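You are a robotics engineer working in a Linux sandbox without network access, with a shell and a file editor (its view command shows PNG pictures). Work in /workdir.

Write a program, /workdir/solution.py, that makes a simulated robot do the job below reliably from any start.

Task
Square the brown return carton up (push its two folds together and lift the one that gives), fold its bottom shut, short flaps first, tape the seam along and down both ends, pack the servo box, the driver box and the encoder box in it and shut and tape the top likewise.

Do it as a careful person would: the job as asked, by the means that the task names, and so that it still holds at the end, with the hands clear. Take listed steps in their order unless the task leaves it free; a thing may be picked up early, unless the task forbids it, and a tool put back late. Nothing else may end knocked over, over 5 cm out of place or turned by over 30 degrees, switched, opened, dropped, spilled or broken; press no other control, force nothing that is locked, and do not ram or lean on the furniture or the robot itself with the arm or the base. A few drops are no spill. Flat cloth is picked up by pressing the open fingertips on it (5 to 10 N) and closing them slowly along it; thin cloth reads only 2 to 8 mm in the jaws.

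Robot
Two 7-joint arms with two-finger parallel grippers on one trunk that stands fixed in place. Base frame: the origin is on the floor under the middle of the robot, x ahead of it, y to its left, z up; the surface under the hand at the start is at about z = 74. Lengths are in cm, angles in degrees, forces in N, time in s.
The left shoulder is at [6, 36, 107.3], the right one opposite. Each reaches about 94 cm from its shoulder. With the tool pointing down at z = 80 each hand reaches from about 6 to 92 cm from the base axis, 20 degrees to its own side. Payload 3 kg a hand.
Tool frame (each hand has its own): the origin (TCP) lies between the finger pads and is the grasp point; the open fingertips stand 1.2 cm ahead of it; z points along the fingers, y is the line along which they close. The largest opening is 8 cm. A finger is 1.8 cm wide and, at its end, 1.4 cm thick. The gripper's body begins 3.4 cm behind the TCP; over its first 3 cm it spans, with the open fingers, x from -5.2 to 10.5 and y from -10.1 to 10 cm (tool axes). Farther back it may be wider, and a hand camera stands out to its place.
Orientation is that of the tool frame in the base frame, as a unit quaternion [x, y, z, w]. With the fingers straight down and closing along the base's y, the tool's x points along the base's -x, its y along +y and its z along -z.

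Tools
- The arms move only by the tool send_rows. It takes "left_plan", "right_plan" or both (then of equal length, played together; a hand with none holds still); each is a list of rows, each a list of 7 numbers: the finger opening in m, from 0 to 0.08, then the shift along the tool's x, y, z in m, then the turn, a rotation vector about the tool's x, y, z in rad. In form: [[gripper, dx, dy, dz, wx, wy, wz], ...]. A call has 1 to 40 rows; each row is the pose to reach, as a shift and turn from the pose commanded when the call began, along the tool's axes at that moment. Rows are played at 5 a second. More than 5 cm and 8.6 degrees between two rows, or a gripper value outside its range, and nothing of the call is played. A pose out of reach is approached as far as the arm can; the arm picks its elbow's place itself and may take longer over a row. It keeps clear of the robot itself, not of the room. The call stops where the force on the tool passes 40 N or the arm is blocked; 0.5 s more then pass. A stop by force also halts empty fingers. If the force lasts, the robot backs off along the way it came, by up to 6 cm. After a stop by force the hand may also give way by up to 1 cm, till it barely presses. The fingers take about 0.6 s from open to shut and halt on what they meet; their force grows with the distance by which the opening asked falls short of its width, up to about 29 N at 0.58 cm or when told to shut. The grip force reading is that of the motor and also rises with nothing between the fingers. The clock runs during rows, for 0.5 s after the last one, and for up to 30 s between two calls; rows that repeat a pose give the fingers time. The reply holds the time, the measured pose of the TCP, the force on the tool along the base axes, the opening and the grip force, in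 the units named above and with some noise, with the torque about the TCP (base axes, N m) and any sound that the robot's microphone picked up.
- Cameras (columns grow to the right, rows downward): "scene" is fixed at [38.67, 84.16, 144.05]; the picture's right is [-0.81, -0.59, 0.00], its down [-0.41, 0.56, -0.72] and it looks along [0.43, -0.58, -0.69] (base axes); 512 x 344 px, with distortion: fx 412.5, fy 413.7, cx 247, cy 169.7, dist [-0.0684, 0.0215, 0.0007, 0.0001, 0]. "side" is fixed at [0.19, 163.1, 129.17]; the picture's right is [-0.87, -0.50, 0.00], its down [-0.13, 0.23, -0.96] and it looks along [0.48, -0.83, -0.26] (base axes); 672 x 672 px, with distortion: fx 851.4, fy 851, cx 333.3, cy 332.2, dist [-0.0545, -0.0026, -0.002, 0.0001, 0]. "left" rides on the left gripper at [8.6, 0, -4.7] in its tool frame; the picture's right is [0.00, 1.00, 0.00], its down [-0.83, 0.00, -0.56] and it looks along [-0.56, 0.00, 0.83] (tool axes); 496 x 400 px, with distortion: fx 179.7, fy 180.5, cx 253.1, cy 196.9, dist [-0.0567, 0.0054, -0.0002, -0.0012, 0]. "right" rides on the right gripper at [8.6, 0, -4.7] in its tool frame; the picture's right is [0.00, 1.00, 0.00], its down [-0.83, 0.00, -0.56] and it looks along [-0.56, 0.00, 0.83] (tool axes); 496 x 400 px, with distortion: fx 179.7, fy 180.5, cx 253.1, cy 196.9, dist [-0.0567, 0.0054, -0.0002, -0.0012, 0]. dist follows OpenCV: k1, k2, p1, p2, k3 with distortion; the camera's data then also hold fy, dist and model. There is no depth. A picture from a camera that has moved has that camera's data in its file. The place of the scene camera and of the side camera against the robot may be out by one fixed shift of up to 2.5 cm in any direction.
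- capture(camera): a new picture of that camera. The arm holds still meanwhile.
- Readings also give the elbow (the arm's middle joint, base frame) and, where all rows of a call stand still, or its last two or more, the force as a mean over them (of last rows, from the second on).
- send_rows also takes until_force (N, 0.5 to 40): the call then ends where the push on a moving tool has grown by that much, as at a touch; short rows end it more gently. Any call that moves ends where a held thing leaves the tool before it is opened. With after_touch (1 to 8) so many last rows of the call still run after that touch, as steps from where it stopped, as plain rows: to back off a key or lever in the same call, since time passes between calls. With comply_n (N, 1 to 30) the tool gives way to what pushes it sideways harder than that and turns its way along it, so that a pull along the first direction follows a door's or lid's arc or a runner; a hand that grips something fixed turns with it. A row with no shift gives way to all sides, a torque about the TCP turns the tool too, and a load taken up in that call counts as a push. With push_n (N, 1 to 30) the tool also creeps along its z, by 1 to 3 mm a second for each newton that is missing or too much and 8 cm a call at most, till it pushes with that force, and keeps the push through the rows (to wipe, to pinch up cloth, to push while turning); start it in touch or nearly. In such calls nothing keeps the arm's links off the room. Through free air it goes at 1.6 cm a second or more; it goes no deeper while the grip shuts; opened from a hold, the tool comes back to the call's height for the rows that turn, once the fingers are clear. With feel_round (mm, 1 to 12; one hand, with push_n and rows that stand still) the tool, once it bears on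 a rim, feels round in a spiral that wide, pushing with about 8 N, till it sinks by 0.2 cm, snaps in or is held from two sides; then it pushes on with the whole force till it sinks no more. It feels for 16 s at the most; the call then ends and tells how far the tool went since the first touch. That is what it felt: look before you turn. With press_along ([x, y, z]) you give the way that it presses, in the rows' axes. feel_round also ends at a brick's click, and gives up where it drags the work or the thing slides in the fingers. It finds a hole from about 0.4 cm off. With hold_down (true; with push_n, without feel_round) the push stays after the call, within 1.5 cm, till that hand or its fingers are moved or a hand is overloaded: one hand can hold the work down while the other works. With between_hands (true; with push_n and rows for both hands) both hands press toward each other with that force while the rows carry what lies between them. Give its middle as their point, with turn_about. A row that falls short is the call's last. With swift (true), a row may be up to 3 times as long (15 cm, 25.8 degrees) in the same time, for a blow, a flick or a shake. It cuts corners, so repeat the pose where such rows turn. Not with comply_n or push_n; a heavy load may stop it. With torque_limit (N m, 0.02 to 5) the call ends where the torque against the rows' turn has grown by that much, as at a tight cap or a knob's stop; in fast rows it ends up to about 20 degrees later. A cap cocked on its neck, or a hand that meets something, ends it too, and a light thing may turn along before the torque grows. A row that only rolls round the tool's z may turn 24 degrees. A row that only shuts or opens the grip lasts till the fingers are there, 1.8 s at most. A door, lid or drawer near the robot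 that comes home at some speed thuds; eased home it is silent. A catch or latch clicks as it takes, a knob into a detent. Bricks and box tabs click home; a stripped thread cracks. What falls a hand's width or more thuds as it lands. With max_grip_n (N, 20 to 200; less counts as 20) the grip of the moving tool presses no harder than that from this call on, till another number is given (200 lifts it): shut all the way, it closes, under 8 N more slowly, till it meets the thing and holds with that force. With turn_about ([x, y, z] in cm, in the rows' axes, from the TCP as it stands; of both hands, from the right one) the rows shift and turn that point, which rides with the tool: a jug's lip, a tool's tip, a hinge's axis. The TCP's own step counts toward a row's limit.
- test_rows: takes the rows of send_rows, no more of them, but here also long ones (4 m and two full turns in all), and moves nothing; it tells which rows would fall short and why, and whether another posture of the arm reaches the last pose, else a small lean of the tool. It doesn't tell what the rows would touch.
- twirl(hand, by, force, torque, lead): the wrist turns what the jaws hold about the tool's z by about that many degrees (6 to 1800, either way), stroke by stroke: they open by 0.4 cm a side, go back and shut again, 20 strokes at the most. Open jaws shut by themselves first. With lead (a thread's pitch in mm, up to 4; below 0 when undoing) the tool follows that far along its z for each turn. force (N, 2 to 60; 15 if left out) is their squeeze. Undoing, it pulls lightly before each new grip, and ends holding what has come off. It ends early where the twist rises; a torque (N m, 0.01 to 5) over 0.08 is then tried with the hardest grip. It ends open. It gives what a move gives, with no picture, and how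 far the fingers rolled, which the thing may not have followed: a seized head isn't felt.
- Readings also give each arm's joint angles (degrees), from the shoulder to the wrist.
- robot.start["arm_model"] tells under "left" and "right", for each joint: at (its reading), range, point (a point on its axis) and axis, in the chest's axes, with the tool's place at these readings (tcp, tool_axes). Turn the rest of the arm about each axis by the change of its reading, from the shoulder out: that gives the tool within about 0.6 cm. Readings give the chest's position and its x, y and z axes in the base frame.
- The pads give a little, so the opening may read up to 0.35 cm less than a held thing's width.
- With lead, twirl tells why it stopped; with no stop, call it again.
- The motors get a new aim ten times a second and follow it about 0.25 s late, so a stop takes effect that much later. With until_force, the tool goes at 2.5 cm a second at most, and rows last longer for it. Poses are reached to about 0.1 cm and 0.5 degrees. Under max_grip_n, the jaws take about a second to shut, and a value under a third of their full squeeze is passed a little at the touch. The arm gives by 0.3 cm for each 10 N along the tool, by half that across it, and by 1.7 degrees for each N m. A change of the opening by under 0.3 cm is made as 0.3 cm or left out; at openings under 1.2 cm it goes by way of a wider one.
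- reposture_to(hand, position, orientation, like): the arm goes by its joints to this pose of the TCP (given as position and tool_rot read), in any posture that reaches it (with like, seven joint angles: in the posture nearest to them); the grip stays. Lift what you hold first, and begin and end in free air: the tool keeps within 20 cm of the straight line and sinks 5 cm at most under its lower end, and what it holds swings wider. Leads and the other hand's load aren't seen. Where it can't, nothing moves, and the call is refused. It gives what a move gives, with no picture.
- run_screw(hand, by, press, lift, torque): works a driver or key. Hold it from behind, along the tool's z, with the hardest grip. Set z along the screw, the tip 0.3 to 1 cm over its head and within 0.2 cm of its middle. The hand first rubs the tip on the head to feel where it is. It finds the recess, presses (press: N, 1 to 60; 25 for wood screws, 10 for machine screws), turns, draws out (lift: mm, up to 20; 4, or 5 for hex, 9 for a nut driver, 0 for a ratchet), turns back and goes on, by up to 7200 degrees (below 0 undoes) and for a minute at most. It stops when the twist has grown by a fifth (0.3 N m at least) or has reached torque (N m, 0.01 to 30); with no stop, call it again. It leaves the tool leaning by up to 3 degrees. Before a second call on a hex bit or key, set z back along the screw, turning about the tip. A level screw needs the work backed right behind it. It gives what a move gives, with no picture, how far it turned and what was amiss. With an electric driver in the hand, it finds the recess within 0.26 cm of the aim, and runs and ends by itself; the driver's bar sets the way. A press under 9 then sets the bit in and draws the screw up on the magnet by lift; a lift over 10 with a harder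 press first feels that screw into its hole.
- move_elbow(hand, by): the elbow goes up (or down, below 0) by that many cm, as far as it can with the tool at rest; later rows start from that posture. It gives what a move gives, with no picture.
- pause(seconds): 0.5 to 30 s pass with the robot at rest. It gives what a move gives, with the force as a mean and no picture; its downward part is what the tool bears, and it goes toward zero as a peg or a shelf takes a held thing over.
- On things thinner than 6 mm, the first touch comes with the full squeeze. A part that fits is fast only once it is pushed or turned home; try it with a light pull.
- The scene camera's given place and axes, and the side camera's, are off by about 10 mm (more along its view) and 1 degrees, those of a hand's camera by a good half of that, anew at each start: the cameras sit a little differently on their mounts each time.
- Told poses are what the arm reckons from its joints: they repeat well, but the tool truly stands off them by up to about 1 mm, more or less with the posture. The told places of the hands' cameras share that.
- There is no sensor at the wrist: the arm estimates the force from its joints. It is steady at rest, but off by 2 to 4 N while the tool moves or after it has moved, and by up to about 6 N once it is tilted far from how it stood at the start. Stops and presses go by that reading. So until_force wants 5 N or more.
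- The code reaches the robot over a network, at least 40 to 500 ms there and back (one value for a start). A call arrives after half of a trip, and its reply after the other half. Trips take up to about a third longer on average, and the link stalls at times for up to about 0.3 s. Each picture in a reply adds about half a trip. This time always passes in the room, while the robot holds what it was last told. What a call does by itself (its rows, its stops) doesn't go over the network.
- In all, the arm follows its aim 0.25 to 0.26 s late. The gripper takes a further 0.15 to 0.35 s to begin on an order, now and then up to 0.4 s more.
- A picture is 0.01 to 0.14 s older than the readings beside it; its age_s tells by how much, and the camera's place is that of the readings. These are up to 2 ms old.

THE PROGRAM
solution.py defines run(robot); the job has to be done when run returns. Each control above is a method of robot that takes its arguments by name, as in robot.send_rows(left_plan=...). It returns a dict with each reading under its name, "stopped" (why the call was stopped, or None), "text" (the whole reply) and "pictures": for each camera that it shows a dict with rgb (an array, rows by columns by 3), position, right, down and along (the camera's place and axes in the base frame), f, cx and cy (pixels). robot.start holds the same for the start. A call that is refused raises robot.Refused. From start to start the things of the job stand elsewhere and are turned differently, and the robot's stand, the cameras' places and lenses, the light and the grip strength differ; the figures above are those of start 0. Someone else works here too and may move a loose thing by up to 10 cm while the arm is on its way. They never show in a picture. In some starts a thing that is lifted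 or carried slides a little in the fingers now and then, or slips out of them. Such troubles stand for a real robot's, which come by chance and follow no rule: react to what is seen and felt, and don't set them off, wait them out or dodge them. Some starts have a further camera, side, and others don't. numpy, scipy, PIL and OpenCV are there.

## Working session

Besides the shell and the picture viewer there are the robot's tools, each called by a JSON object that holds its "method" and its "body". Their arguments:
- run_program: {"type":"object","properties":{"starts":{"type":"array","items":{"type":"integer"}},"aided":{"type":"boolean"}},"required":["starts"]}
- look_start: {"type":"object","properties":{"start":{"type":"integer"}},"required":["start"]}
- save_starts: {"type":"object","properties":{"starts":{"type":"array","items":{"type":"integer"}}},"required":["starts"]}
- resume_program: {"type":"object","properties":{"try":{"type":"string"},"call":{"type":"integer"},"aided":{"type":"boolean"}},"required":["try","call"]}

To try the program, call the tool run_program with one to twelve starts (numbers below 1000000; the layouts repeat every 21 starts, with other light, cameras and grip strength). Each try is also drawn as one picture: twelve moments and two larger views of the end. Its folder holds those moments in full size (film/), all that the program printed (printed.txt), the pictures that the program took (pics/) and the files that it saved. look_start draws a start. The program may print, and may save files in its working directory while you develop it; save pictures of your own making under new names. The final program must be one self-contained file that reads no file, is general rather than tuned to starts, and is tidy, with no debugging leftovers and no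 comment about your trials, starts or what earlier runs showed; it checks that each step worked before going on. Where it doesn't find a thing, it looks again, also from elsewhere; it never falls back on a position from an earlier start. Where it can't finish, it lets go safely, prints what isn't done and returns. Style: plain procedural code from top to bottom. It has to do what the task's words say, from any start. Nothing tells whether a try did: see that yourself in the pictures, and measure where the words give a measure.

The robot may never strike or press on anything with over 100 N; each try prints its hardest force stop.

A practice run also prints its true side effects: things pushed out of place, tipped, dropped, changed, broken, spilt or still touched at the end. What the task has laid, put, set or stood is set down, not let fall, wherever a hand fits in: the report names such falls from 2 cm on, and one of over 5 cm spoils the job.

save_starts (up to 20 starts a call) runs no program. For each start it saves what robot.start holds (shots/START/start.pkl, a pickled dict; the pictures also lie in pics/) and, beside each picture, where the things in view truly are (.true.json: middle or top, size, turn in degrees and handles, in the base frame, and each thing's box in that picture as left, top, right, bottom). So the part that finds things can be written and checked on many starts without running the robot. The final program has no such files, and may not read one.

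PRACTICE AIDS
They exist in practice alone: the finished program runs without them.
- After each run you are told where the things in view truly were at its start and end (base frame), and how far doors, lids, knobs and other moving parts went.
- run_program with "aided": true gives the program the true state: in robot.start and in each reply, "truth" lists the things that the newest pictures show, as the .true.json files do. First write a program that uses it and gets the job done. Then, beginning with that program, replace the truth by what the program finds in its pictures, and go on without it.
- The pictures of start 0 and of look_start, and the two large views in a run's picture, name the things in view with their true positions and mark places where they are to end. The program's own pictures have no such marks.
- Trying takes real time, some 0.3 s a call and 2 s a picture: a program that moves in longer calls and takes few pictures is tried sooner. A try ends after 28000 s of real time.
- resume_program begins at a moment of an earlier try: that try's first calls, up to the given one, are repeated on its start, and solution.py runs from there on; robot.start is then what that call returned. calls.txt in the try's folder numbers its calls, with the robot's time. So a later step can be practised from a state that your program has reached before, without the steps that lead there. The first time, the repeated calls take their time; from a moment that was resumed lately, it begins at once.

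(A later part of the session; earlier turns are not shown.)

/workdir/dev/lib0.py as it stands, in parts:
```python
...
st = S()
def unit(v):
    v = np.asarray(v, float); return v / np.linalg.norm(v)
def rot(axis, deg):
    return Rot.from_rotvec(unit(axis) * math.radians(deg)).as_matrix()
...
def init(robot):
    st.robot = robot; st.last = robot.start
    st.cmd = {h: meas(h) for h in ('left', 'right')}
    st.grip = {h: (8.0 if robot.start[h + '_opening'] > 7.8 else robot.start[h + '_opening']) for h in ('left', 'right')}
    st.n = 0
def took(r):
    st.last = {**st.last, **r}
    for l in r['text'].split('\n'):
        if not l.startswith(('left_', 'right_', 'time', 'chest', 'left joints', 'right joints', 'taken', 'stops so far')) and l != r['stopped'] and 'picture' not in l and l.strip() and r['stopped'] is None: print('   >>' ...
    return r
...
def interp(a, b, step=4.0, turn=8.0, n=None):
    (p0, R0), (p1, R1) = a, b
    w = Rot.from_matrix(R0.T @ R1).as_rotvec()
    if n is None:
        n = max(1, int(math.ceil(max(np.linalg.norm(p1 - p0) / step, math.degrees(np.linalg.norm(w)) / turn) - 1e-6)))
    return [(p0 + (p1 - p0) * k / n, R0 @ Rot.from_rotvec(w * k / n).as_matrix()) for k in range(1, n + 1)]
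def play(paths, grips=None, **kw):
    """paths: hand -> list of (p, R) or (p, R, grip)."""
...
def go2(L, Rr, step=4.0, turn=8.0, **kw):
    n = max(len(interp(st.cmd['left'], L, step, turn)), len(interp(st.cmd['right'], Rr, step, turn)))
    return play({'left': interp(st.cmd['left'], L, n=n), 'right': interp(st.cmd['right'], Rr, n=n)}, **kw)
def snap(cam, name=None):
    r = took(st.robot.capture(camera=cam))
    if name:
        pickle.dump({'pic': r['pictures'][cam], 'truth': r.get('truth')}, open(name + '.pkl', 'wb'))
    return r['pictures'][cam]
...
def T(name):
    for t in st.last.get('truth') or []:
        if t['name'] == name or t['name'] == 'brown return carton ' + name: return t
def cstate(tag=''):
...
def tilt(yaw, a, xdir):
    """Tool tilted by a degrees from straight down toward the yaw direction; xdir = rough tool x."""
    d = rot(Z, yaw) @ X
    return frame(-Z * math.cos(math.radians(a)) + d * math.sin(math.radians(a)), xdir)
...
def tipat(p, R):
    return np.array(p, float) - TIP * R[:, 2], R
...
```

{"method": "resume_program", "body": {"try": "012_start6", "call": 6, "aided": true}}

```text
start 6: the program ran to its end; ended at 54 s after 27 calls; force stops 0; side effects: none; picture: runs/013_start6/film.png
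truly, at the start (base frame, cm): brown return carton middle [73.8, 34.0, 74.2], turned -99.0 degrees; servo box middle [65.6, 67.5, 76.1], turned 174.0 degrees; brown return carton inside top [69.9, 34.6, 81.3], turned -99.0 degrees; driver box middle [84.7, 67.3, 75.5], turned -116.0 degrees; encoder box middle [74.3, -18.6, 75.7], turned 60.0 degrees; brown return carton right bottom flap middle [63.5, 18.5, 74.4], turned to -0.0 degrees (shut 90.0, open 0.0); brown return carton back bottom flap middle [63.5, 21.5, 75.1], turned to 0.0 degrees (shut 90.0, open 0.0); brown return carton back wall middle [71.6, 20.2, 75.1], turned to 178.0 degrees (shut 90.0, open 0.0); brown return carton back top flap middle [79.6, 18.9, 75.1], turned to 0.0 degrees (shut 90.0, open 0.0); brown return carton front bottom flap middle [65.8, 35.3, 74.2], turned to 0.0 degrees (shut 90.0, open 0.0); red tape gun middle [82.2, -1.8, 76.9], turned 3.0 degrees; brown return carton left bottom flap middle [66.6, 38.2, 74.8], turned to 0.0 degrees (shut 90.0, open 0.0)
truly, at the end (base frame, cm): brown return carton middle [67.0, 24.4, 74.2], turned -91.0 degrees; servo box middle [65.6, 67.5, 76.1], turned 174.0 degrees; brown return carton inside top [63.1, 24.5, 81.3], turned -91.0 degrees; driver box middle [84.7, 67.3, 75.5], turned -116.0 degrees; encoder box middle [74.3, -18.6, 75.7], turned 60.0 degrees; brown return carton left wall middle [67.1, 28.2, 77.7], turned to 26.9 degrees (shut 90.0, open 0.0); brown return carton left bottom flap middle [59.4, 28.4, 77.7], turned to -0.0 degrees (shut 90.0, open 0.0); brown return carton left top flap middle [74.9, 28.0, 77.7], turned to 0.0 degrees (shut 90.0, open 0.0); brown return carton back wall middle [66.7, 11.9, 80.9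], turned to 153.1 degrees (shut 90.0, open 0.0); brown return carton back top flap middle [74.9, 11.7, 80.9], turned to 0.0 degrees (shut 90.0, open 0.0); brown return carton back bottom flap middle [58.6, 12.1, 80.9], turned to 0.0 degrees (shut 90.0, open 0.0); brown return carton front bottom flap middle [58.9, 24.5, 74.2], turned to 0.2 degrees (shut 90.0, open 0.0); brown return carton front top flap middle [75.2, 24.2, 74.2], turned to 0.0 degrees (shut 90.0, open 0.0); brown return carton right bottom flap middle [58.9, 8.2, 77.4], turned to -0.0 degrees (shut 90.0, open 0.0); red tape gun middle [82.2, -1.8, 76.9], turned 3.0 degrees; carton leaflet middle [104.0, 34.4, 87.3], turned -93.0 degrees
truly, parts that move: brown return carton right bottom flap turns from 90 (shut) to 0 (open) degrees: -0 at the start, -0 to -0 on the way, -0 at the end; brown return carton back bottom flap turns from 90 (shut) to 0 (open) degrees: 0 at the start, 0 to 0 on the way, 0 at the end; brown return carton back wall turns from 90 (shut) to 0 (open) degrees: 178 at the start, 105 to 178 on the way, 153.1 at the end; brown return carton back top flap turns from 90 (shut) to 0 (open) degrees: 0 at the start, 0 to 0 on the way, 0 at the end; brown return carton front bottom flap turns from 90 (shut) to 0 (open) degrees: 0 at the start, 0 to 0.2 on the way, 0.2 at the end; brown return carton left bottom flap turns from 90 (shut) to 0 (open) degrees: 0 at the start, 0 to 0 on the way, -0 at the end; brown return carton left wall turns from 90 (shut) to 0 (open) degrees: 2 at the start, 2 to 75 on the way, 26.9 at the end; brown return carton front top flap turns from 90 (shut) to 0 (open) degrees: 0 at the start, 0 to 0.1 on the way, 0 at the end
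--- 10 0.03 20 0.25 (array([ 0.2, -1. , -0.3]), array([-1.4, -1.6,  3.3]))
d 0.60 up 0.0 F 0.4 wall 2.0 tilt 0
d 0.72 up 0.0 F 0.2 wall 2.0 tilt 0
d 0.84 up 0.0 F 1.4 wall 2.0 tilt 0
d 0.96 up 0.0 F 3.4 wall 2.0 tilt 0
d 1.08 up 0.0 F 4.7 wall 2.0 tilt 0
d 1.20 up 0.6 F 6.8 wall 2.0 tilt 1
d 1.32 up 1.2 F 7.6 wall 2.0 tilt 2
d 1.44 up 1.2 F 9.0 wall 2.0 tilt 2
d 1.56 up 1.2 F 11.3 wall 6.8 tilt 0
th 10 C[67.2, 32.7, 74.2] y-91 t0 bbf=0 btf=0 bw=170 fbf=0 ftf=0 lbf=0 ltf=0 lw=10 rbf=-0 | FL [-0.4, 12.0, -1.1] FR [-2.1, -11.6, 2.3]
th 15 C[67.3, 32.5, 74.2] y-91 t0 bbf=0 btf=0 bw=165 fbf=0 ftf=0 lbf=0 ltf=0 lw=15 rbf=-0 | FL [-0.3, 12.3, -1.9] FR [-2.0, -11.9, 1.4]
th 20 C[67.2, 32.1, 74.3] y-91 t1 bbf=0 btf=0 bw=159 fbf=0 ftf=0 lbf=0 ltf=0 lw=21 rbf=-0 | FL [-0.2, 12.2, -2.2] FR [-0.3, -12.2, 1.6]
th 30 C[67.3, 31.1, 74.3] y-91 t1 bbf=0 btf=0 bw=148 fbf=0 ftf=0 lbf=0 ltf=0 lw=32 rbf=-0 | FL [1.2, 11.8, -1.4] FR [-3.0, -11.7, 4.4]
th 40 C[67.2, 29.6, 74.3] y-91 t1 bbf=0 btf=0 bw=137 fbf=0 ftf=0 lbf=0 ltf=0 lw=43 rbf=-0 | FL [0.5, 10.8, 0.0] FR [-1.7, -8.6, 7.1]
th 50 C[67.2, 27.7, 74.3] y-91 t1 bbf=0 btf=0 bw=126 fbf=0 ftf=0 lbf=0 ltf=0 lw=54 rbf=-0 | FL [-0.2, 9.7, 1.4] FR [-1.9, -9.4, 7.7]
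th 60 C[67.1, 25.5, 74.4] y-91 t1 bbf=0 btf=0 bw=115 fbf=0 ftf=0 lbf=0 ltf=0 lw=65 rbf=-0 | FL [-3.8, 7.5, 4.8] FR [0.3, -6.1, 7.4]
th 70 C[67.2, 23.3, 74.4] y-91 t1 bbf=0 btf=0 bw=105 fbf=0 ftf=0 lbf=0 ltf=0 lw=75 rbf=-0 | FL [-0.6, 8.9, 1.7] FR [0.1, -6.7, 4.2]
released C[67.0, 24.4, 74.2] y-91 t0 bbf=0 btf=0 bw=153 fbf=0 ftf=0 lbf=-0 ltf=0 lw=27 rbf=-0 rtf=-0 rw=27 | FL [0.6, -5.9, 4.2] FR [-2.4, -0.2, 0.8]
5s C[67.0, 24.4, 74.2] y-91 t0 bbf=0 btf=0 bw=153 fbf=0 ftf=0 lbf=-0 ltf=0 lw=27 rbf=-0 rtf=-0 rw=27 | FL [1.1, -4.6, 2.4] FR [-2.5, -0.3, 0.8]
```

```bash
cd /workdir/dev
sed -n 1,20p ../runs/013_start6/calls.txt | tr '\n' ';'; cat > e9.py <<'EOF'
def wall():
    for n in ('left wall', 'right wall'):
        if T(n): return T(n)['now']
    if T('back wall'): return 180 - T('back wall')['now']
def edge_pose(P, e, sgn, a):
    yaw = math.degrees(math.atan2(e[1], e[0]))
    R = tilt(yaw if sgn > 0 else yaw + 180, a, -e)
    side = R[:, 0] * (-1 if sgn > 0 else 1)
    return tipat(P - 0.9 * side, R)
def run(robot):
    init(robot); snap('scene')
    c = T('brown return carton'); C = np.array(c['centre']); yaw = c['yaw']
    e = rot(Z, yaw) @ X
    A0 = C - 10 * e; A0[2] = 74.36
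    def poses(th, gap=0.0):
        phi = np.interp(th, [85, 100, 135], [0, 8, 22])
        t, f = math.radians(th), math.radians(phi)
        B = A0 + 34 * e * 0 + e * np.interp(th, [0, 90], [34, 34])
        dA = -20 * math.cos(f) * e + 20 * math.sin(f) * Z
        dB = 14 * math.cos(t - f) * e + 14 * math.sin(t - f) * Z
        K = A0 + 34 * e - dB * [1, 1, 0] if th <= 60 else A0 + (34 - 7) * e
        aL = np.interp(th, [2, 10, 25, 75, 100, 135], [10, 10, 22, 26, 42, 62]); aR = np.interp(th, [2, 40, 100], [20, 22, 42])
        d = unit(dB - dA)
        return edge_pose(K + dA - gap * d + np.interp(th, [30, 90], [0, 0.8]) * Z * (1 - phi / 22), e, 1, aL), edge_pose(K + dB + gap * d, e, -1, aR)
    st.grip['left'] = st.grip['right'] = 4
    L, R = poses(2, 1.0)
    go2((L[0] + 8 * Z, L[1]), (R[0] + 8 * Z, R[1])); go2(L, R, step=2)
    go2(*poses(2, -0.1), step=0.3); cstate('in')
    L, R = poses(2, -0.3); go2(L, (R[0] + 1.0 * Z, R[1]), step=0.3); cstate('up')
    L, R = poses(2, -0.6); go2(L, (R[0] + 1.2 * Z, R[1]), step=0.3); cstate('up')
    if wall() < 4: return
    def sweep(a, b):
        ths = np.linspace(a, b, int(abs(b - a) / 3) + 2)[1:]
        P = [poses(t, np.interp(t, [10, 40, 90], [-0.4, -0.1, 0.15])) for t in ths]
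        play({'left': [p[0] for p in P], 'right': [p[1] for p in P]}); cstate('th %d' % b)
        return st.last['stopped']
    if sweep(8, 40) or sweep(40, 60) or sweep(60, 88): return
    sweep(88, 60); sweep(60, 25)
    sweep(25, 88); took(robot.pause(seconds=20)); cstate('held'); sweep(88, 60); sweep(60, 25)
    sweep(25, 88); sweep(88, 110); snap('side'); sweep(110, 88); sweep(88, 70); sweep(70, 40)
    sweep(40, 88); sweep(88, 110); sweep(110, 135); snap('side'); sweep(135, 110); sweep(110, 88); sweep(88, 70); sweep(70, 50); snap('side')
EOF
cat lib0.py e9.py > ../solution.py
```

```text
1 2.3 s send_rows;2 7.0 s send_rows;3 9.9 s send_rows;4 11.0 s send_rows;5 12.7 s send_rows;6 14.3 s send_rows;7 14.7 s capture;8 19.1 s send_rows;9 21.6 s send_rows;10 22.7 s send_rows;11 23.8 s send_rows;12 25.0 s send_rows;13 26.1 s send_rows;14 27.2 s send_rows;15 28.3 s send_rows;16 29.5 s send_rows;17 30.6 s send_rows;18 31.7 s send_rows;19 32.8 s send_rows;20 34.2 s send_rows;
```

{"method": "resume_program", "body": {"try": "012_start6", "call": 6, "aided": true}}

```text
start 6: the program ran to its end; ended at 26 s after 6 calls; force stops 0; side effects: none; picture: runs/014_start6/film.png
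truly, at the start (base frame, cm): brown return carton middle [73.8, 34.0, 74.2], turned -99.0 degrees; servo box middle [65.6, 67.5, 76.1], turned 174.0 degrees; brown return carton inside top [69.9, 34.6, 81.3], turned -99.0 degrees; driver box middle [84.7, 67.3, 75.5], turned -116.0 degrees; encoder box middle [74.3, -18.6, 75.7], turned 60.0 degrees; brown return carton right bottom flap middle [63.5, 18.5, 74.4], turned to -0.0 degrees (shut 90.0, open 0.0); brown return carton back bottom flap middle [63.5, 21.5, 75.1], turned to 0.0 degrees (shut 90.0, open 0.0); brown return carton back wall middle [71.6, 20.2, 75.1], turned to 178.0 degrees (shut 90.0, open 0.0); brown return carton back top flap middle [79.6, 18.9, 75.1], turned to 0.0 degrees (shut 90.0, open 0.0); brown return carton front bottom flap middle [65.8, 35.3, 74.2], turned to 0.0 degrees (shut 90.0, open 0.0); red tape gun middle [82.2, -1.8, 76.9], turned 3.0 degrees; brown return carton left bottom flap middle [66.6, 38.2, 74.8], turned to 0.0 degrees (shut 90.0, open 0.0)
truly, at the end (base frame, cm): brown return carton middle [67.2, 32.4, 74.2], turned -91.0 degrees; servo box middle [65.6, 67.5, 76.1], turned 174.0 degrees; brown return carton inside top [63.3, 32.5, 81.3], turned -91.0 degrees; driver box middle [84.7, 67.3, 75.5], turned -116.0 degrees; encoder box middle [74.3, -18.6, 75.7], turned 60.0 degrees; brown return carton left wall middle [67.3, 35.4, 74.8], turned to 2.0 degrees (shut 90.0, open 0.0); brown return carton back wall middle [67.0, 18.4, 75.1], turned to 178.0 degrees (shut 90.0, open 0.0); brown return carton right bottom flap middle [59.3, 15.5, 74.4], turned to -0.0 degrees (shut 90.0, open 0.0); brown return carton left top flap middle [75.0, 35.3, 74.8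], turned to 0.0 degrees (shut 90.0, open 0.0); brown return carton left bottom flap middle [59.5, 35.5, 74.8], turned to 0.0 degrees (shut 90.0, open 0.0); brown return carton back bottom flap middle [58.9, 18.5, 75.1], turned to 0.0 degrees (shut 90.0, open 0.0); brown return carton back top flap middle [75.2, 18.3, 75.1], turned to 0.0 degrees (shut 90.0, open 0.0); brown return carton front top flap middle [75.4, 32.3, 74.2], turned to 0.0 degrees (shut 90.0, open 0.0); brown return carton front bottom flap middle [59.1, 32.5, 74.2], turned to 0.0 degrees (shut 90.0, open 0.0); red tape gun middle [82.2, -1.8, 76.9], turned 3.0 degrees; carton leaflet middle [104.0, 34.4, 87.3], turned -93.0 degrees
truly, parts that move: brown return carton right bottom flap turns from 90 (shut) to 0 (open) degrees: -0 at the start, -0 to -0 on the way, -0 at the end; brown return carton back bottom flap turns from 90 (shut) to 0 (open) degrees: 0 at the start, 0 to 0 on the way, 0 at the end; brown return carton back wall turns from 90 (shut) to 0 (open) degrees: 178 at the start, 178 to 178 on the way, 178 at the end; brown return carton back top flap turns from 90 (shut) to 0 (open) degrees: 0 at the start, 0 to 0 on the way, 0 at the end; brown return carton front bottom flap turns from 90 (shut) to 0 (open) degrees: 0 at the start, 0 to 0 on the way, 0 at the end; brown return carton left bottom flap turns from 90 (shut) to 0 (open) degrees: 0 at the start, 0 to 0 on the way, 0 at the end; brown return carton left wall turns from 90 (shut) to 0 (open) degrees: 2 at the start, 2 to 2 on the way, 2 at the end; brown return carton right wall turns from 90 (shut) to 0 (open) degrees: 2 at the start, 2 to 2 on the way, 2 at the end
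in C[67.2, 33.0, 74.2] y-91 t0 bbf=0 btf=0 bw=178 fbf=0 ftf=0 lbf=0 ltf=0 lw=2 rbf=-0 rw=2 | FL [-0.3, -1.5, -0.9] FR [-1.8, -2.0, 1.8]
up C[67.2, 32.8, 74.2] y-91 t0 bbf=0 btf=0 bw=178 fbf=0 ftf=0 lbf=0 ltf=0 lw=2 rbf=-0 rw=2 | FL [-0.2, -1.7, -0.9] FR [-2.3, -0.4, 0.8]
up C[67.2, 32.4, 74.2] y-91 t0 bbf=0 btf=0 bw=178 fbf=0 ftf=0 lbf=0 ltf=0 lw=2 rbf=-0 rw=2 | FL [-0.4, -1.1, -0.9] FR [-2.2, -0.9, 1.0]
```

```bash
cd /workdir; ls; ls dev runs; cat dev/lib0.py
```

```text
dev
pics
runs
shots
solution.py
start0
view
dev:
cam.py
e1.py
e2.py
e3.py
e4.py
e5.py
e6.py
e7.py
e8.py
e9.py
kin.py
lib0.py
t.py
v.py

runs:
003_start0
004_start0
005_start19
006_start19
007_start19
008_start19
009_start2
010_start11
011_start11
012_start6
013_start6
014_start6
import numpy as np, json, pickle, math
import cv2
from scipy.spatial.transform import Rotation as Rot
np.set_printoptions(precision=2, suppress=True, linewidth=160)

class S: pass
st = S()

def unit(v):
    v = np.asarray(v, float); return v / np.linalg.norm(v)
def rot(axis, deg):
    return Rot.from_rotvec(unit(axis) * math.radians(deg)).as_matrix()
X, Y, Z = np.eye(3)
def frame(z, x):
    z = unit(z); x = np.asarray(x, float); x = unit(x - z * (x @ z))
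    return np.column_stack([x, np.cross(z, x), z])
DOWN = frame(-Z, -X)
def meas(h, r=None):
    r = r or st.last
    return np.array(r[h + '_position'], float), Rot.from_quat(r[h + '_tool_rot']).as_matrix()
def init(robot):
    st.robot = robot; st.last = robot.start
    st.cmd = {h: meas(h) for h in ('left', 'right')}
    st.grip = {h: (8.0 if robot.start[h + '_opening'] > 7.8 else robot.start[h + '_opening']) for h in ('left', 'right')}
    st.n = 0
def took(r):
    st.last = {**st.last, **r}
    for l in r['text'].split('\n'):
        if not l.startswith(('left_', 'right_', 'time', 'chest', 'left joints', 'right joints', 'taken', 'stops so far')) and l != r['stopped'] and 'picture' not in l and l.strip() and r['stopped'] is None: print('   >>', l[:150])
    return r
def show(tag=''):
    r = st.last
    for h in ('left', 'right'):
        print(tag, h[0], 't=%.1f' % r['time'], 'p', r[h + '_position'], 'F', r[h + '_force'], 'M', r[h+'_moment'], 'op', r[h + '_opening'], 'gf', r[h + '_grasp_force'], 'q', r[h + '_joint angles'])
    if r['stopped']: print('   STOPPED', r['stopped'])
def interp(a, b, step=4.0, turn=8.0, n=None):
    (p0, R0), (p1, R1) = a, b
    w = Rot.from_matrix(R0.T @ R1).as_rotvec()
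    if n is None:
        n = max(1, int(math.ceil(max(np.linalg.norm(p1 - p0) / step, math.degrees(np.linalg.norm(w)) / turn) - 1e-6)))
    return [(p0 + (p1 - p0) * k / n, R0 @ Rot.from_rotvec(w * k / n).as_matrix()) for k in range(1, n + 1)]
def play(paths, grips=None, **kw):
    """paths: hand -> list of (p, R) or (p, R, grip)."""
    n = max(len(v) for v in paths.values())
    paths = {h: list(v) + [v[-1]] * (n - len(v)) for h, v in paths.items()}
    for i in range(0, n, 40):
        args = {}
        for h, path in paths.items():
            p0, R0 = st.cmd[h]; rows = []
            for q in path[i:i + 40]:
                if len(q) > 2: st.grip[h] = q[2]
                rows.append([st.grip[h] / 100] + list(R0.T @ (q[0] - p0) / 100) + list(Rot.from_matrix(R0.T @ q[1]).as_rotvec()))
            args[h + '_plan'] = [[float(v) for v in row] for row in rows]
        r = took(st.robot.send_rows(**args, **kw))
        for h, path in paths.items():
            q = path[min(n, i + 40) - 1]
            st.cmd[h] = (np.array(q[0], float), q[1])
            if r['stopped'] or np.linalg.norm(meas(h)[0] - q[0]) > 1.5 or any(k in kw for k in ('push_n', 'comply_n')):
                st.cmd[h] = meas(h)
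        if r['stopped']:
            print('   stopped:', r['stopped']); return r
    return r
def go(h, p=None, R=None, grip=None, step=4.0, turn=8.0, **kw):
    p = st.cmd[h][0] if p is None else np.array(p, float)
    R = st.cmd[h][1] if R is None else R
    if grip is not None: st.grip[h] = grip
    return play({h: interp(st.cmd[h], (p, R), step, turn)}, **kw)
def go2(L, Rr, step=4.0, turn=8.0, **kw):
    n = max(len(interp(st.cmd['left'], L, step, turn)), len(interp(st.cmd['right'], Rr, step, turn)))
    return play({'left': interp(st.cmd['left'], L, n=n), 'right': interp(st.cmd['right'], Rr, n=n)}, **kw)
def snap(cam, name=None):
    r = took(st.robot.capture(camera=cam))
    if name:
        pickle.dump({'pic': r['pictures'][cam], 'truth': r.get('truth')}, open(name + '.pkl', 'wb'))
    return r['pictures'][cam]
CAM_P = np.array([8.6, 0, -4.7]); CAM_R = np.column_stack([[0, 1, 0], unit([-0.8266, 0, -0.5628]), unit([-0.5628, 0, 0.8266])])
def cam_pose(eye, target, up):
    """Tool pose that puts the hand camera at eye looking at target; up = direction toward the picture's bottom."""
    a = unit(np.array(target, float) - eye); d = np.asarray(up, float); d = unit(d - a * (a @ d))
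    R = np.column_stack([np.cross(d, a), d, a]) @ CAM_R.T
    return np.array(eye, float) - R @ CAM_P, R
def T(name):
    for t in st.last.get('truth') or []:
        if t['name'] == name or t['name'] == 'brown return carton ' + name: return t
def cstate(tag=''):
    out = []
    for t in st.last.get('truth') or []:
        n = t['name']
        if n == 'brown return carton': out.insert(0, 'C%s y%.0f t%s' % (t['centre'], t['yaw'], t.get('tilt')))
        elif n.startswith('brown') and 'now' in t:
            out.append('%s=%.0f' % (''.join(w[0] for w in n.split()[3:]).replace('f', 'f'), t['now']))
    r = st.last
    print(tag, ' '.join(out[:1] + sorted(out[1:])), '| FL', r['left_force'], 'FR', r['right_force'])
def tilt(yaw, a, xdir):
    """Tool tilted by a degrees from straight down toward the yaw direction; xdir = rough tool x."""
    d = rot(Z, yaw) @ X
    return frame(-Z * math.cos(math.radians(a)) + d * math.sin(math.radians(a)), xdir)
TIP = 1.2
def tipat(p, R):
    return np.array(p, float) - TIP * R[:, 2], R
ROLLER = np.array([14.25, -5.15, 0]); GRIP_G = np.array([-4.6, -1.8, 0])
def gun_R(s, lam):
    a = math.radians(lam)
    u = -(math.cos(a) * Z + math.sin(a) * s); v = -(math.cos(a) * s - math.sin(a) * Z)
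    return np.column_stack([u, v, np.cross(u, v)])
def gun_tool(roller, s, lam):
    Rt = gun_R(s, lam) @ st.gun_rel[1].T
    return np.array(roller, float) - Rt @ (st.gun_rel[0] + st.gun_rel[1] @ ROLLER), Rt
def gun_true_rel(h):
    """in-hand pose from truth, assuming swivel about the tool's y only"""
    g = T('red tape gun'); p, R = meas(h)
    c = R.T @ (np.array(g['centre']) - p); hd = R.T @ (np.array(g['handles'][0]) - p)
    return c, hd
```

```bash
cd /workdir; cat dev/e8.py; echo ------; cat dev/e9.py; echo -----; cat dev/kin.py; echo ----; cat dev/cam.py; echo ----; cat dev/v.py
```

```text
def wall():
    for n in ('left wall', 'right wall'):
        if T(n): return T(n)['now']
    if T('back wall'): return 180 - T('back wall')['now']
def run(robot):
    init(robot); snap('scene')
    for (aL, hL, aR, hR) in [(10, 0.03, 20, 0.25), (3, 0.03, 20, 0.25), (10, 0.03, 25, 0.35), (10, 0.03, 12, 0.2), (0, 0.05, 0, 0.2)]:
        c = T('brown return carton'); C = np.array(c['centre']); yaw = c['yaw']
        e = rot(Z, yaw) @ X
        RL = tilt(yaw, aL, -e); RR = tilt(yaw + 180, aR, -e)
        L0 = C - 11.6 * e; R0 = C + 25.6 * e
        L0[2] = 74 + hL + 0.9 * math.sin(math.radians(aL)); R0[2] = 74 + hR + 0.9 * math.sin(math.radians(aR))
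        st.grip['left'] = st.grip['right'] = 4
        if st.cmd['left'][0][2] > 80: go2(tipat(L0 + 8 * Z, RL), tipat(R0 + 8 * Z, RR))
        go2(tipat(L0, RL), tipat(R0, RR), step=2)
        F0 = np.array(st.last['left_force']), np.array(st.last['right_force']); print('---', aL, hL, aR, hR, F0)
        def F(): return ((np.array(st.last['right_force']) - F0[1]) @ e - (np.array(st.last['left_force']) - F0[0]) @ e) / 2
        up = 0
        for d in np.arange(0.6, 2.0, 0.12):
            go2(tipat(L0 + d * e, RL), tipat(R0 - d * e + up * Z, RR)); print('d %.2f up %.1f F %.1f wall %.1f tilt %s' % (d, up, F(), wall(), T('brown return carton')['tilt']))
            if st.last['stopped'] or F() > 26 or wall() > 4: break
            if F() > 4: up = min(1.2, up + 0.6)
        if wall() > 4: break
        go2(tipat(L0 + 0.8 * e, RL), tipat(R0 - 0.8 * e, RR)); go2(tipat(L0, RL), tipat(R0, RR))
    else: return
    Lp = L0 + d * e; Rp = R0 - d * e
    for th in [10, 15, 20, 30, 40, 50, 60, 70]:
        a = math.radians(th)
        go2(tipat(Lp + e * 14 * (1 - math.cos(a)), tilt(yaw, min(22, th), -e)), tipat(Rp + Z * 14 * (math.sin(a) - 0.035), RR), step=1); cstate('th %d' % th)
        if st.last['stopped']: break
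        if th in (20, 70): snap('side'); snap('right')
    go2((st.cmd['left'][0] - 3 * e, st.cmd['left'][1]), (st.cmd['right'][0] + 5 * e + 2 * Z, RR), step=1); cstate('released')
    took(robot.pause(seconds=5)); cstate('5s'); snap('side')
------
def wall():
    for n in ('left wall', 'right wall'):
        if T(n): return T(n)['now']
    if T('back wall'): return 180 - T('back wall')['now']
def edge_pose(P, e, sgn, a):
    yaw = math.degrees(math.atan2(e[1], e[0]))
    R = tilt(yaw if sgn > 0 else yaw + 180, a, -e)
    side = R[:, 0] * (-1 if sgn > 0 else 1)
    return tipat(P - 0.9 * side, R)
def run(robot):
    init(robot); snap('scene')
    c = T('brown return carton'); C = np.array(c['centre']); yaw = c['yaw']
    e = rot(Z, yaw) @ X
    A0 = C - 10 * e; A0[2] = 74.36
    def poses(th, gap=0.0):
        phi = np.interp(th, [85, 100, 135], [0, 8, 22])
        t, f = math.radians(th), math.radians(phi)
        B = A0 + 34 * e * 0 + e * np.interp(th, [0, 90], [34, 34])
        dA = -20 * math.cos(f) * e + 20 * math.sin(f) * Z
        dB = 14 * math.cos(t - f) * e + 14 * math.sin(t - f) * Z
        K = A0 + 34 * e - dB * [1, 1, 0] if th <= 60 else A0 + (34 - 7) * e
        aL = np.interp(th, [2, 10, 25, 75, 100, 135], [10, 10, 22, 26, 42, 62]); aR = np.interp(th, [2, 40, 100], [20, 22, 42])
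        d = unit(dB - dA)
        return edge_pose(K + dA - gap * d + np.interp(th, [30, 90], [0, 0.8]) * Z * (1 - phi / 22), e, 1, aL), edge_pose(K + dB + gap * d, e, -1, aR)
    st.grip['left'] = st.grip['right'] = 4
    L, R = poses(2, 1.0)
    go2((L[0] + 8 * Z, L[1]), (R[0] + 8 * Z, R[1])); go2(L, R, step=2)
    go2(*poses(2, -0.1), step=0.3); cstate('in')
    L, R = poses(2, -0.3); go2(L, (R[0] + 1.0 * Z, R[1]), step=0.3); cstate('up')
    L, R = poses(2, -0.6); go2(L, (R[0] + 1.2 * Z, R[1]), step=0.3); cstate('up')
    if wall() < 4: return
    def sweep(a, b):
        ths = np.linspace(a, b, int(abs(b - a) / 3) + 2)[1:]
        P = [poses(t, np.interp(t, [10, 40, 90], [-0.4, -0.1, 0.15])) for t in ths]
        play({'left': [p[0] for p in P], 'right': [p[1] for p in P]}); cstate('th %d' % b)
        return st.last['stopped']
    if sweep(8, 40) or sweep(40, 60) or sweep(60, 88): return
    sweep(88, 60); sweep(60, 25)
    sweep(25, 88); took(robot.pause(seconds=20)); cstate('held'); sweep(88, 60); sweep(60, 25)
    sweep(25, 88); sweep(88, 110); snap('side'); sweep(110, 88); sweep(88, 70); sweep(70, 40)
    sweep(40, 88); sweep(88, 110); sweep(110, 135); snap('side'); sweep(135, 110); sweep(110, 88); sweep(88, 70); sweep(70, 50); snap('side')
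-----
import numpy as np, pickle, math
from scipy.spatial.transform import Rotation as Rot
exec(open('/workdir/dev/lib0.py').read())
_s = pickle.load(open('/workdir/shots/0/start.pkl','rb'))
AM = _s['arm_model']; CH = np.array([0,0,107.3])
def rodr(a, t):
    K = np.array([[0,-a[2],a[1]],[a[2],0,-a[0]],[-a[1],a[0],0]])
    return np.eye(3) + math.sin(t)*K + (1-math.cos(t))*K@K
class Arm:
    def __init__(s, h):
        m = AM[h]; s.h=h
        s.at=np.array(m['at']); s.rng=np.array(m['range']); s.pt=np.array(m['point'])+CH
        s.ax=np.array([unit(a) for a in m['axis']]); s.tcp=np.array(m['tcp'])+CH
        U,_,V=np.linalg.svd(np.array(m['tool_axes']).T); s.R0=U@V
    def fk(s, q):
        R=np.eye(3); t=np.zeros(3); P=[];A=[]
        for i in range(7):
            P.append(R@s.pt[i]+t); A.append(R@s.ax[i])
            Ri=rodr(s.ax[i], math.radians(q[i]-s.at[i]))
            t=R@(s.pt[i]-Ri@s.pt[i])+t; R=R@Ri
        return R@s.tcp+t, R@s.R0, np.array(P), np.array(A)
    def ik(s, p, R, q, it=60, margin=2):
        q=np.array(q,float); lo=s.rng[:,0]+margin; hi=s.rng[:,1]-margin
        lo[3]=30
        for k in range(it):
            pp,RR,P,A=s.fk(q)
            e=np.r_[(p-pp)/30, Rot.from_matrix(R@RR.T).as_rotvec()]
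            J=np.vstack([np.cross(A,pp-P).T/30, A.T])
            u=(q-(lo+hi)/2)/((hi-lo)/2)
            g=-(u**5)*0.3; g[2]-=0.1*u[2]
            if k>it-8: g*=0
            Ji=J.T@np.linalg.inv(J@J.T+1e-3*np.eye(6))
            dq=Ji@e+(np.eye(7)-Ji@J)@g
            dq*=min(1,0.3/np.abs(dq).max()) if np.abs(dq).max()>0 else 1
            q=np.clip(q+np.degrees(dq),lo,hi)
        pp,RR,P,A=s.fk(q)
        return q, np.linalg.norm(p-pp), math.degrees(np.linalg.norm(Rot.from_matrix(R@RR.T).as_rotvec()))
    def reach(s,p,R,q0=None,tries=8):
        p=np.array(p,float); best=None; rs=np.random.RandomState(0)
        seeds=[q0 if q0 is not None else s.at]+[s.at+rs.uniform(-1,1,7)*[30,20,40,20,90,30,120] for _ in range(tries)]
        for q in seeds:
            r=s.ik(p,R,q)
            if best is None or r[1]+r[2]*.3<best[1]+best[2]*.3: best=r
            if best[1]<0.1 and best[2]<0.5: break
        return best
ARM={h:Arm(h) for h in ('left','right')}
def rep(h,p,R,q0=None,tag=''):
    q,e,a=ARM[h].reach(p,R,q0); P=ARM[h].fk(q)[2]
    print(tag,h[0],'OK ' if e<.1 and a<.5 else 'BAD','%.1f %.1f'%(e,a),'q',q.round(0),'elbow',P[3].round(0),'wrist',P[5].round(0)); return q

def follow(h,poses,q,verbose=True):
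    """differential following through the list of poses"""
    A=ARM[h]; p0,R0=A.fk(q)[:2]; worst=0
    for k,(p,R) in enumerate(poses):
        e_=0;mn=999
        for pp,RR in interp((p0,R0),(np.array(p,float),R),3,6):
            q,e,a=A.ik(pp,RR,q,it=14); e_=max(e_,e+a*.3); mn=min(mn,np.minimum(q-A.rng[:,0],A.rng[:,1]-q).min())
        P=A.fk(q)[2]
        if verbose: print(k,h[0],np.round(p),'err %.1f margin %.0f'%(e_,mn),'q',q.round(0),'elb',P[3].round(0),'wr',P[5].round(0))
        p0,R0=np.array(p,float),R; worst=max(worst,e_)
    return q
----
import numpy as np, cv2, pickle, json
def camR(pic): return np.column_stack([pic['right'], pic['down'], pic['along']])
def project(pic, P):
    q = (np.asarray(P, float) - np.array(pic['position'])) @ camR(pic)
    x, y = q[..., 0] / q[..., 2], q[..., 1] / q[..., 2]
    k1, k2, p1, p2, k3 = pic['dist']; r2 = x * x + y * y
    g = 1 + r2 * (k1 + r2 * (k2 + r2 * k3))
    return np.stack([pic['f'] * (x * g + 2 * p1 * x * y + p2 * (r2 + 2 * x * x)) + pic['cx'], pic['fy'] * (y * g + p1 * (r2 + 2 * y * y) + 2 * p2 * x * y) + pic['cy']], -1)
def rays(pic, uv):
    K = np.array([[pic['f'], 0, pic['cx']], [0, pic['fy'], pic['cy']], [0, 0, 1]])
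    n = cv2.undistortPointsIter(np.array(uv, float).reshape(-1, 1, 2), K, np.array(pic['dist'], float), None, None, (3, 50, 1e-9)).reshape(-1, 2)
    return np.c_[n, np.ones(len(n))] @ camR(pic).T
def ortho(pic, o, a, b, ar, br, res=0.05, grid=1):
    A, B = np.meshgrid(np.arange(ar[0], ar[1], res), np.arange(br[1], br[0], -res))
    uv = project(pic, o + A[..., None] * a + B[..., None] * b).astype(np.float32)
    im = cv2.remap(pic['rgb'], uv[..., 0], uv[..., 1], cv2.INTER_CUBIC)
    im = np.clip(255 * (im / 255.) ** 0.7, 0, 255).astype(np.uint8).copy()
    if grid:
        ov = im.copy()
        for x in np.arange(np.ceil(ar[0] / grid) * grid, ar[1], grid):
            c = int((x - ar[0]) / res); cv2.line(ov, (c, 0), (c, im.shape[0]), (0, 255, 255), 1); cv2.putText(im, '%g' % x, (c + 1, 10), 0, .35, (255, 255, 0)); cv2.putText(ov, '%g' % x, (c + 1, 10), 0, .35, (255, 255, 0))
        for y in np.arange(np.ceil(br[0] / grid) * grid, br[1], grid):
            c = int((br[1] - y) / res); cv2.line(ov, (0, c), (im.shape[1], c), (0, 255, 255), 1); cv2.putText(im, '%g' % y, (0, c - 1), 0, .35, (255, 255, 0)); cv2.putText(ov, '%g' % y, (0, c - 1), 0, .35, (255, 255, 0))
        im = cv2.addWeighted(im, .8, ov, .2, 0)
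    return im
def loadpic(f):
    d = json.load(open(f.replace('.png', '.json'))); d['rgb'] = cv2.imread(f)[..., ::-1].copy(); return d
def save(f, im): cv2.imwrite(f, im[..., ::-1])
----
#!/usr/bin/env python3
"""v.py out.png scale cols file[:x0,y0,x1,y1] ... : montage"""
import sys
from PIL import Image
out, sc, cols = sys.argv[1], float(sys.argv[2]), int(sys.argv[3])
ims = []
for a in sys.argv[4:]:
    f, _, c = a.partition(':')
    im = Image.open(f).convert('RGB')
    if c: im = im.crop(tuple(int(v) for v in c.split(',')))
    ims.append(im.resize((int(im.width * sc), int(im.height * sc)), Image.LANCZOS))
w = max(i.width for i in ims); h = max(i.height for i in ims)
rows = (len(ims) + cols - 1) // cols
W = Image.new('RGB', (w * min(cols, len(ims)), h * rows))
for k, im in enumerate(ims): W.paste(im, ((k % cols) * w, (k // cols) * h))
W.save(out)
```

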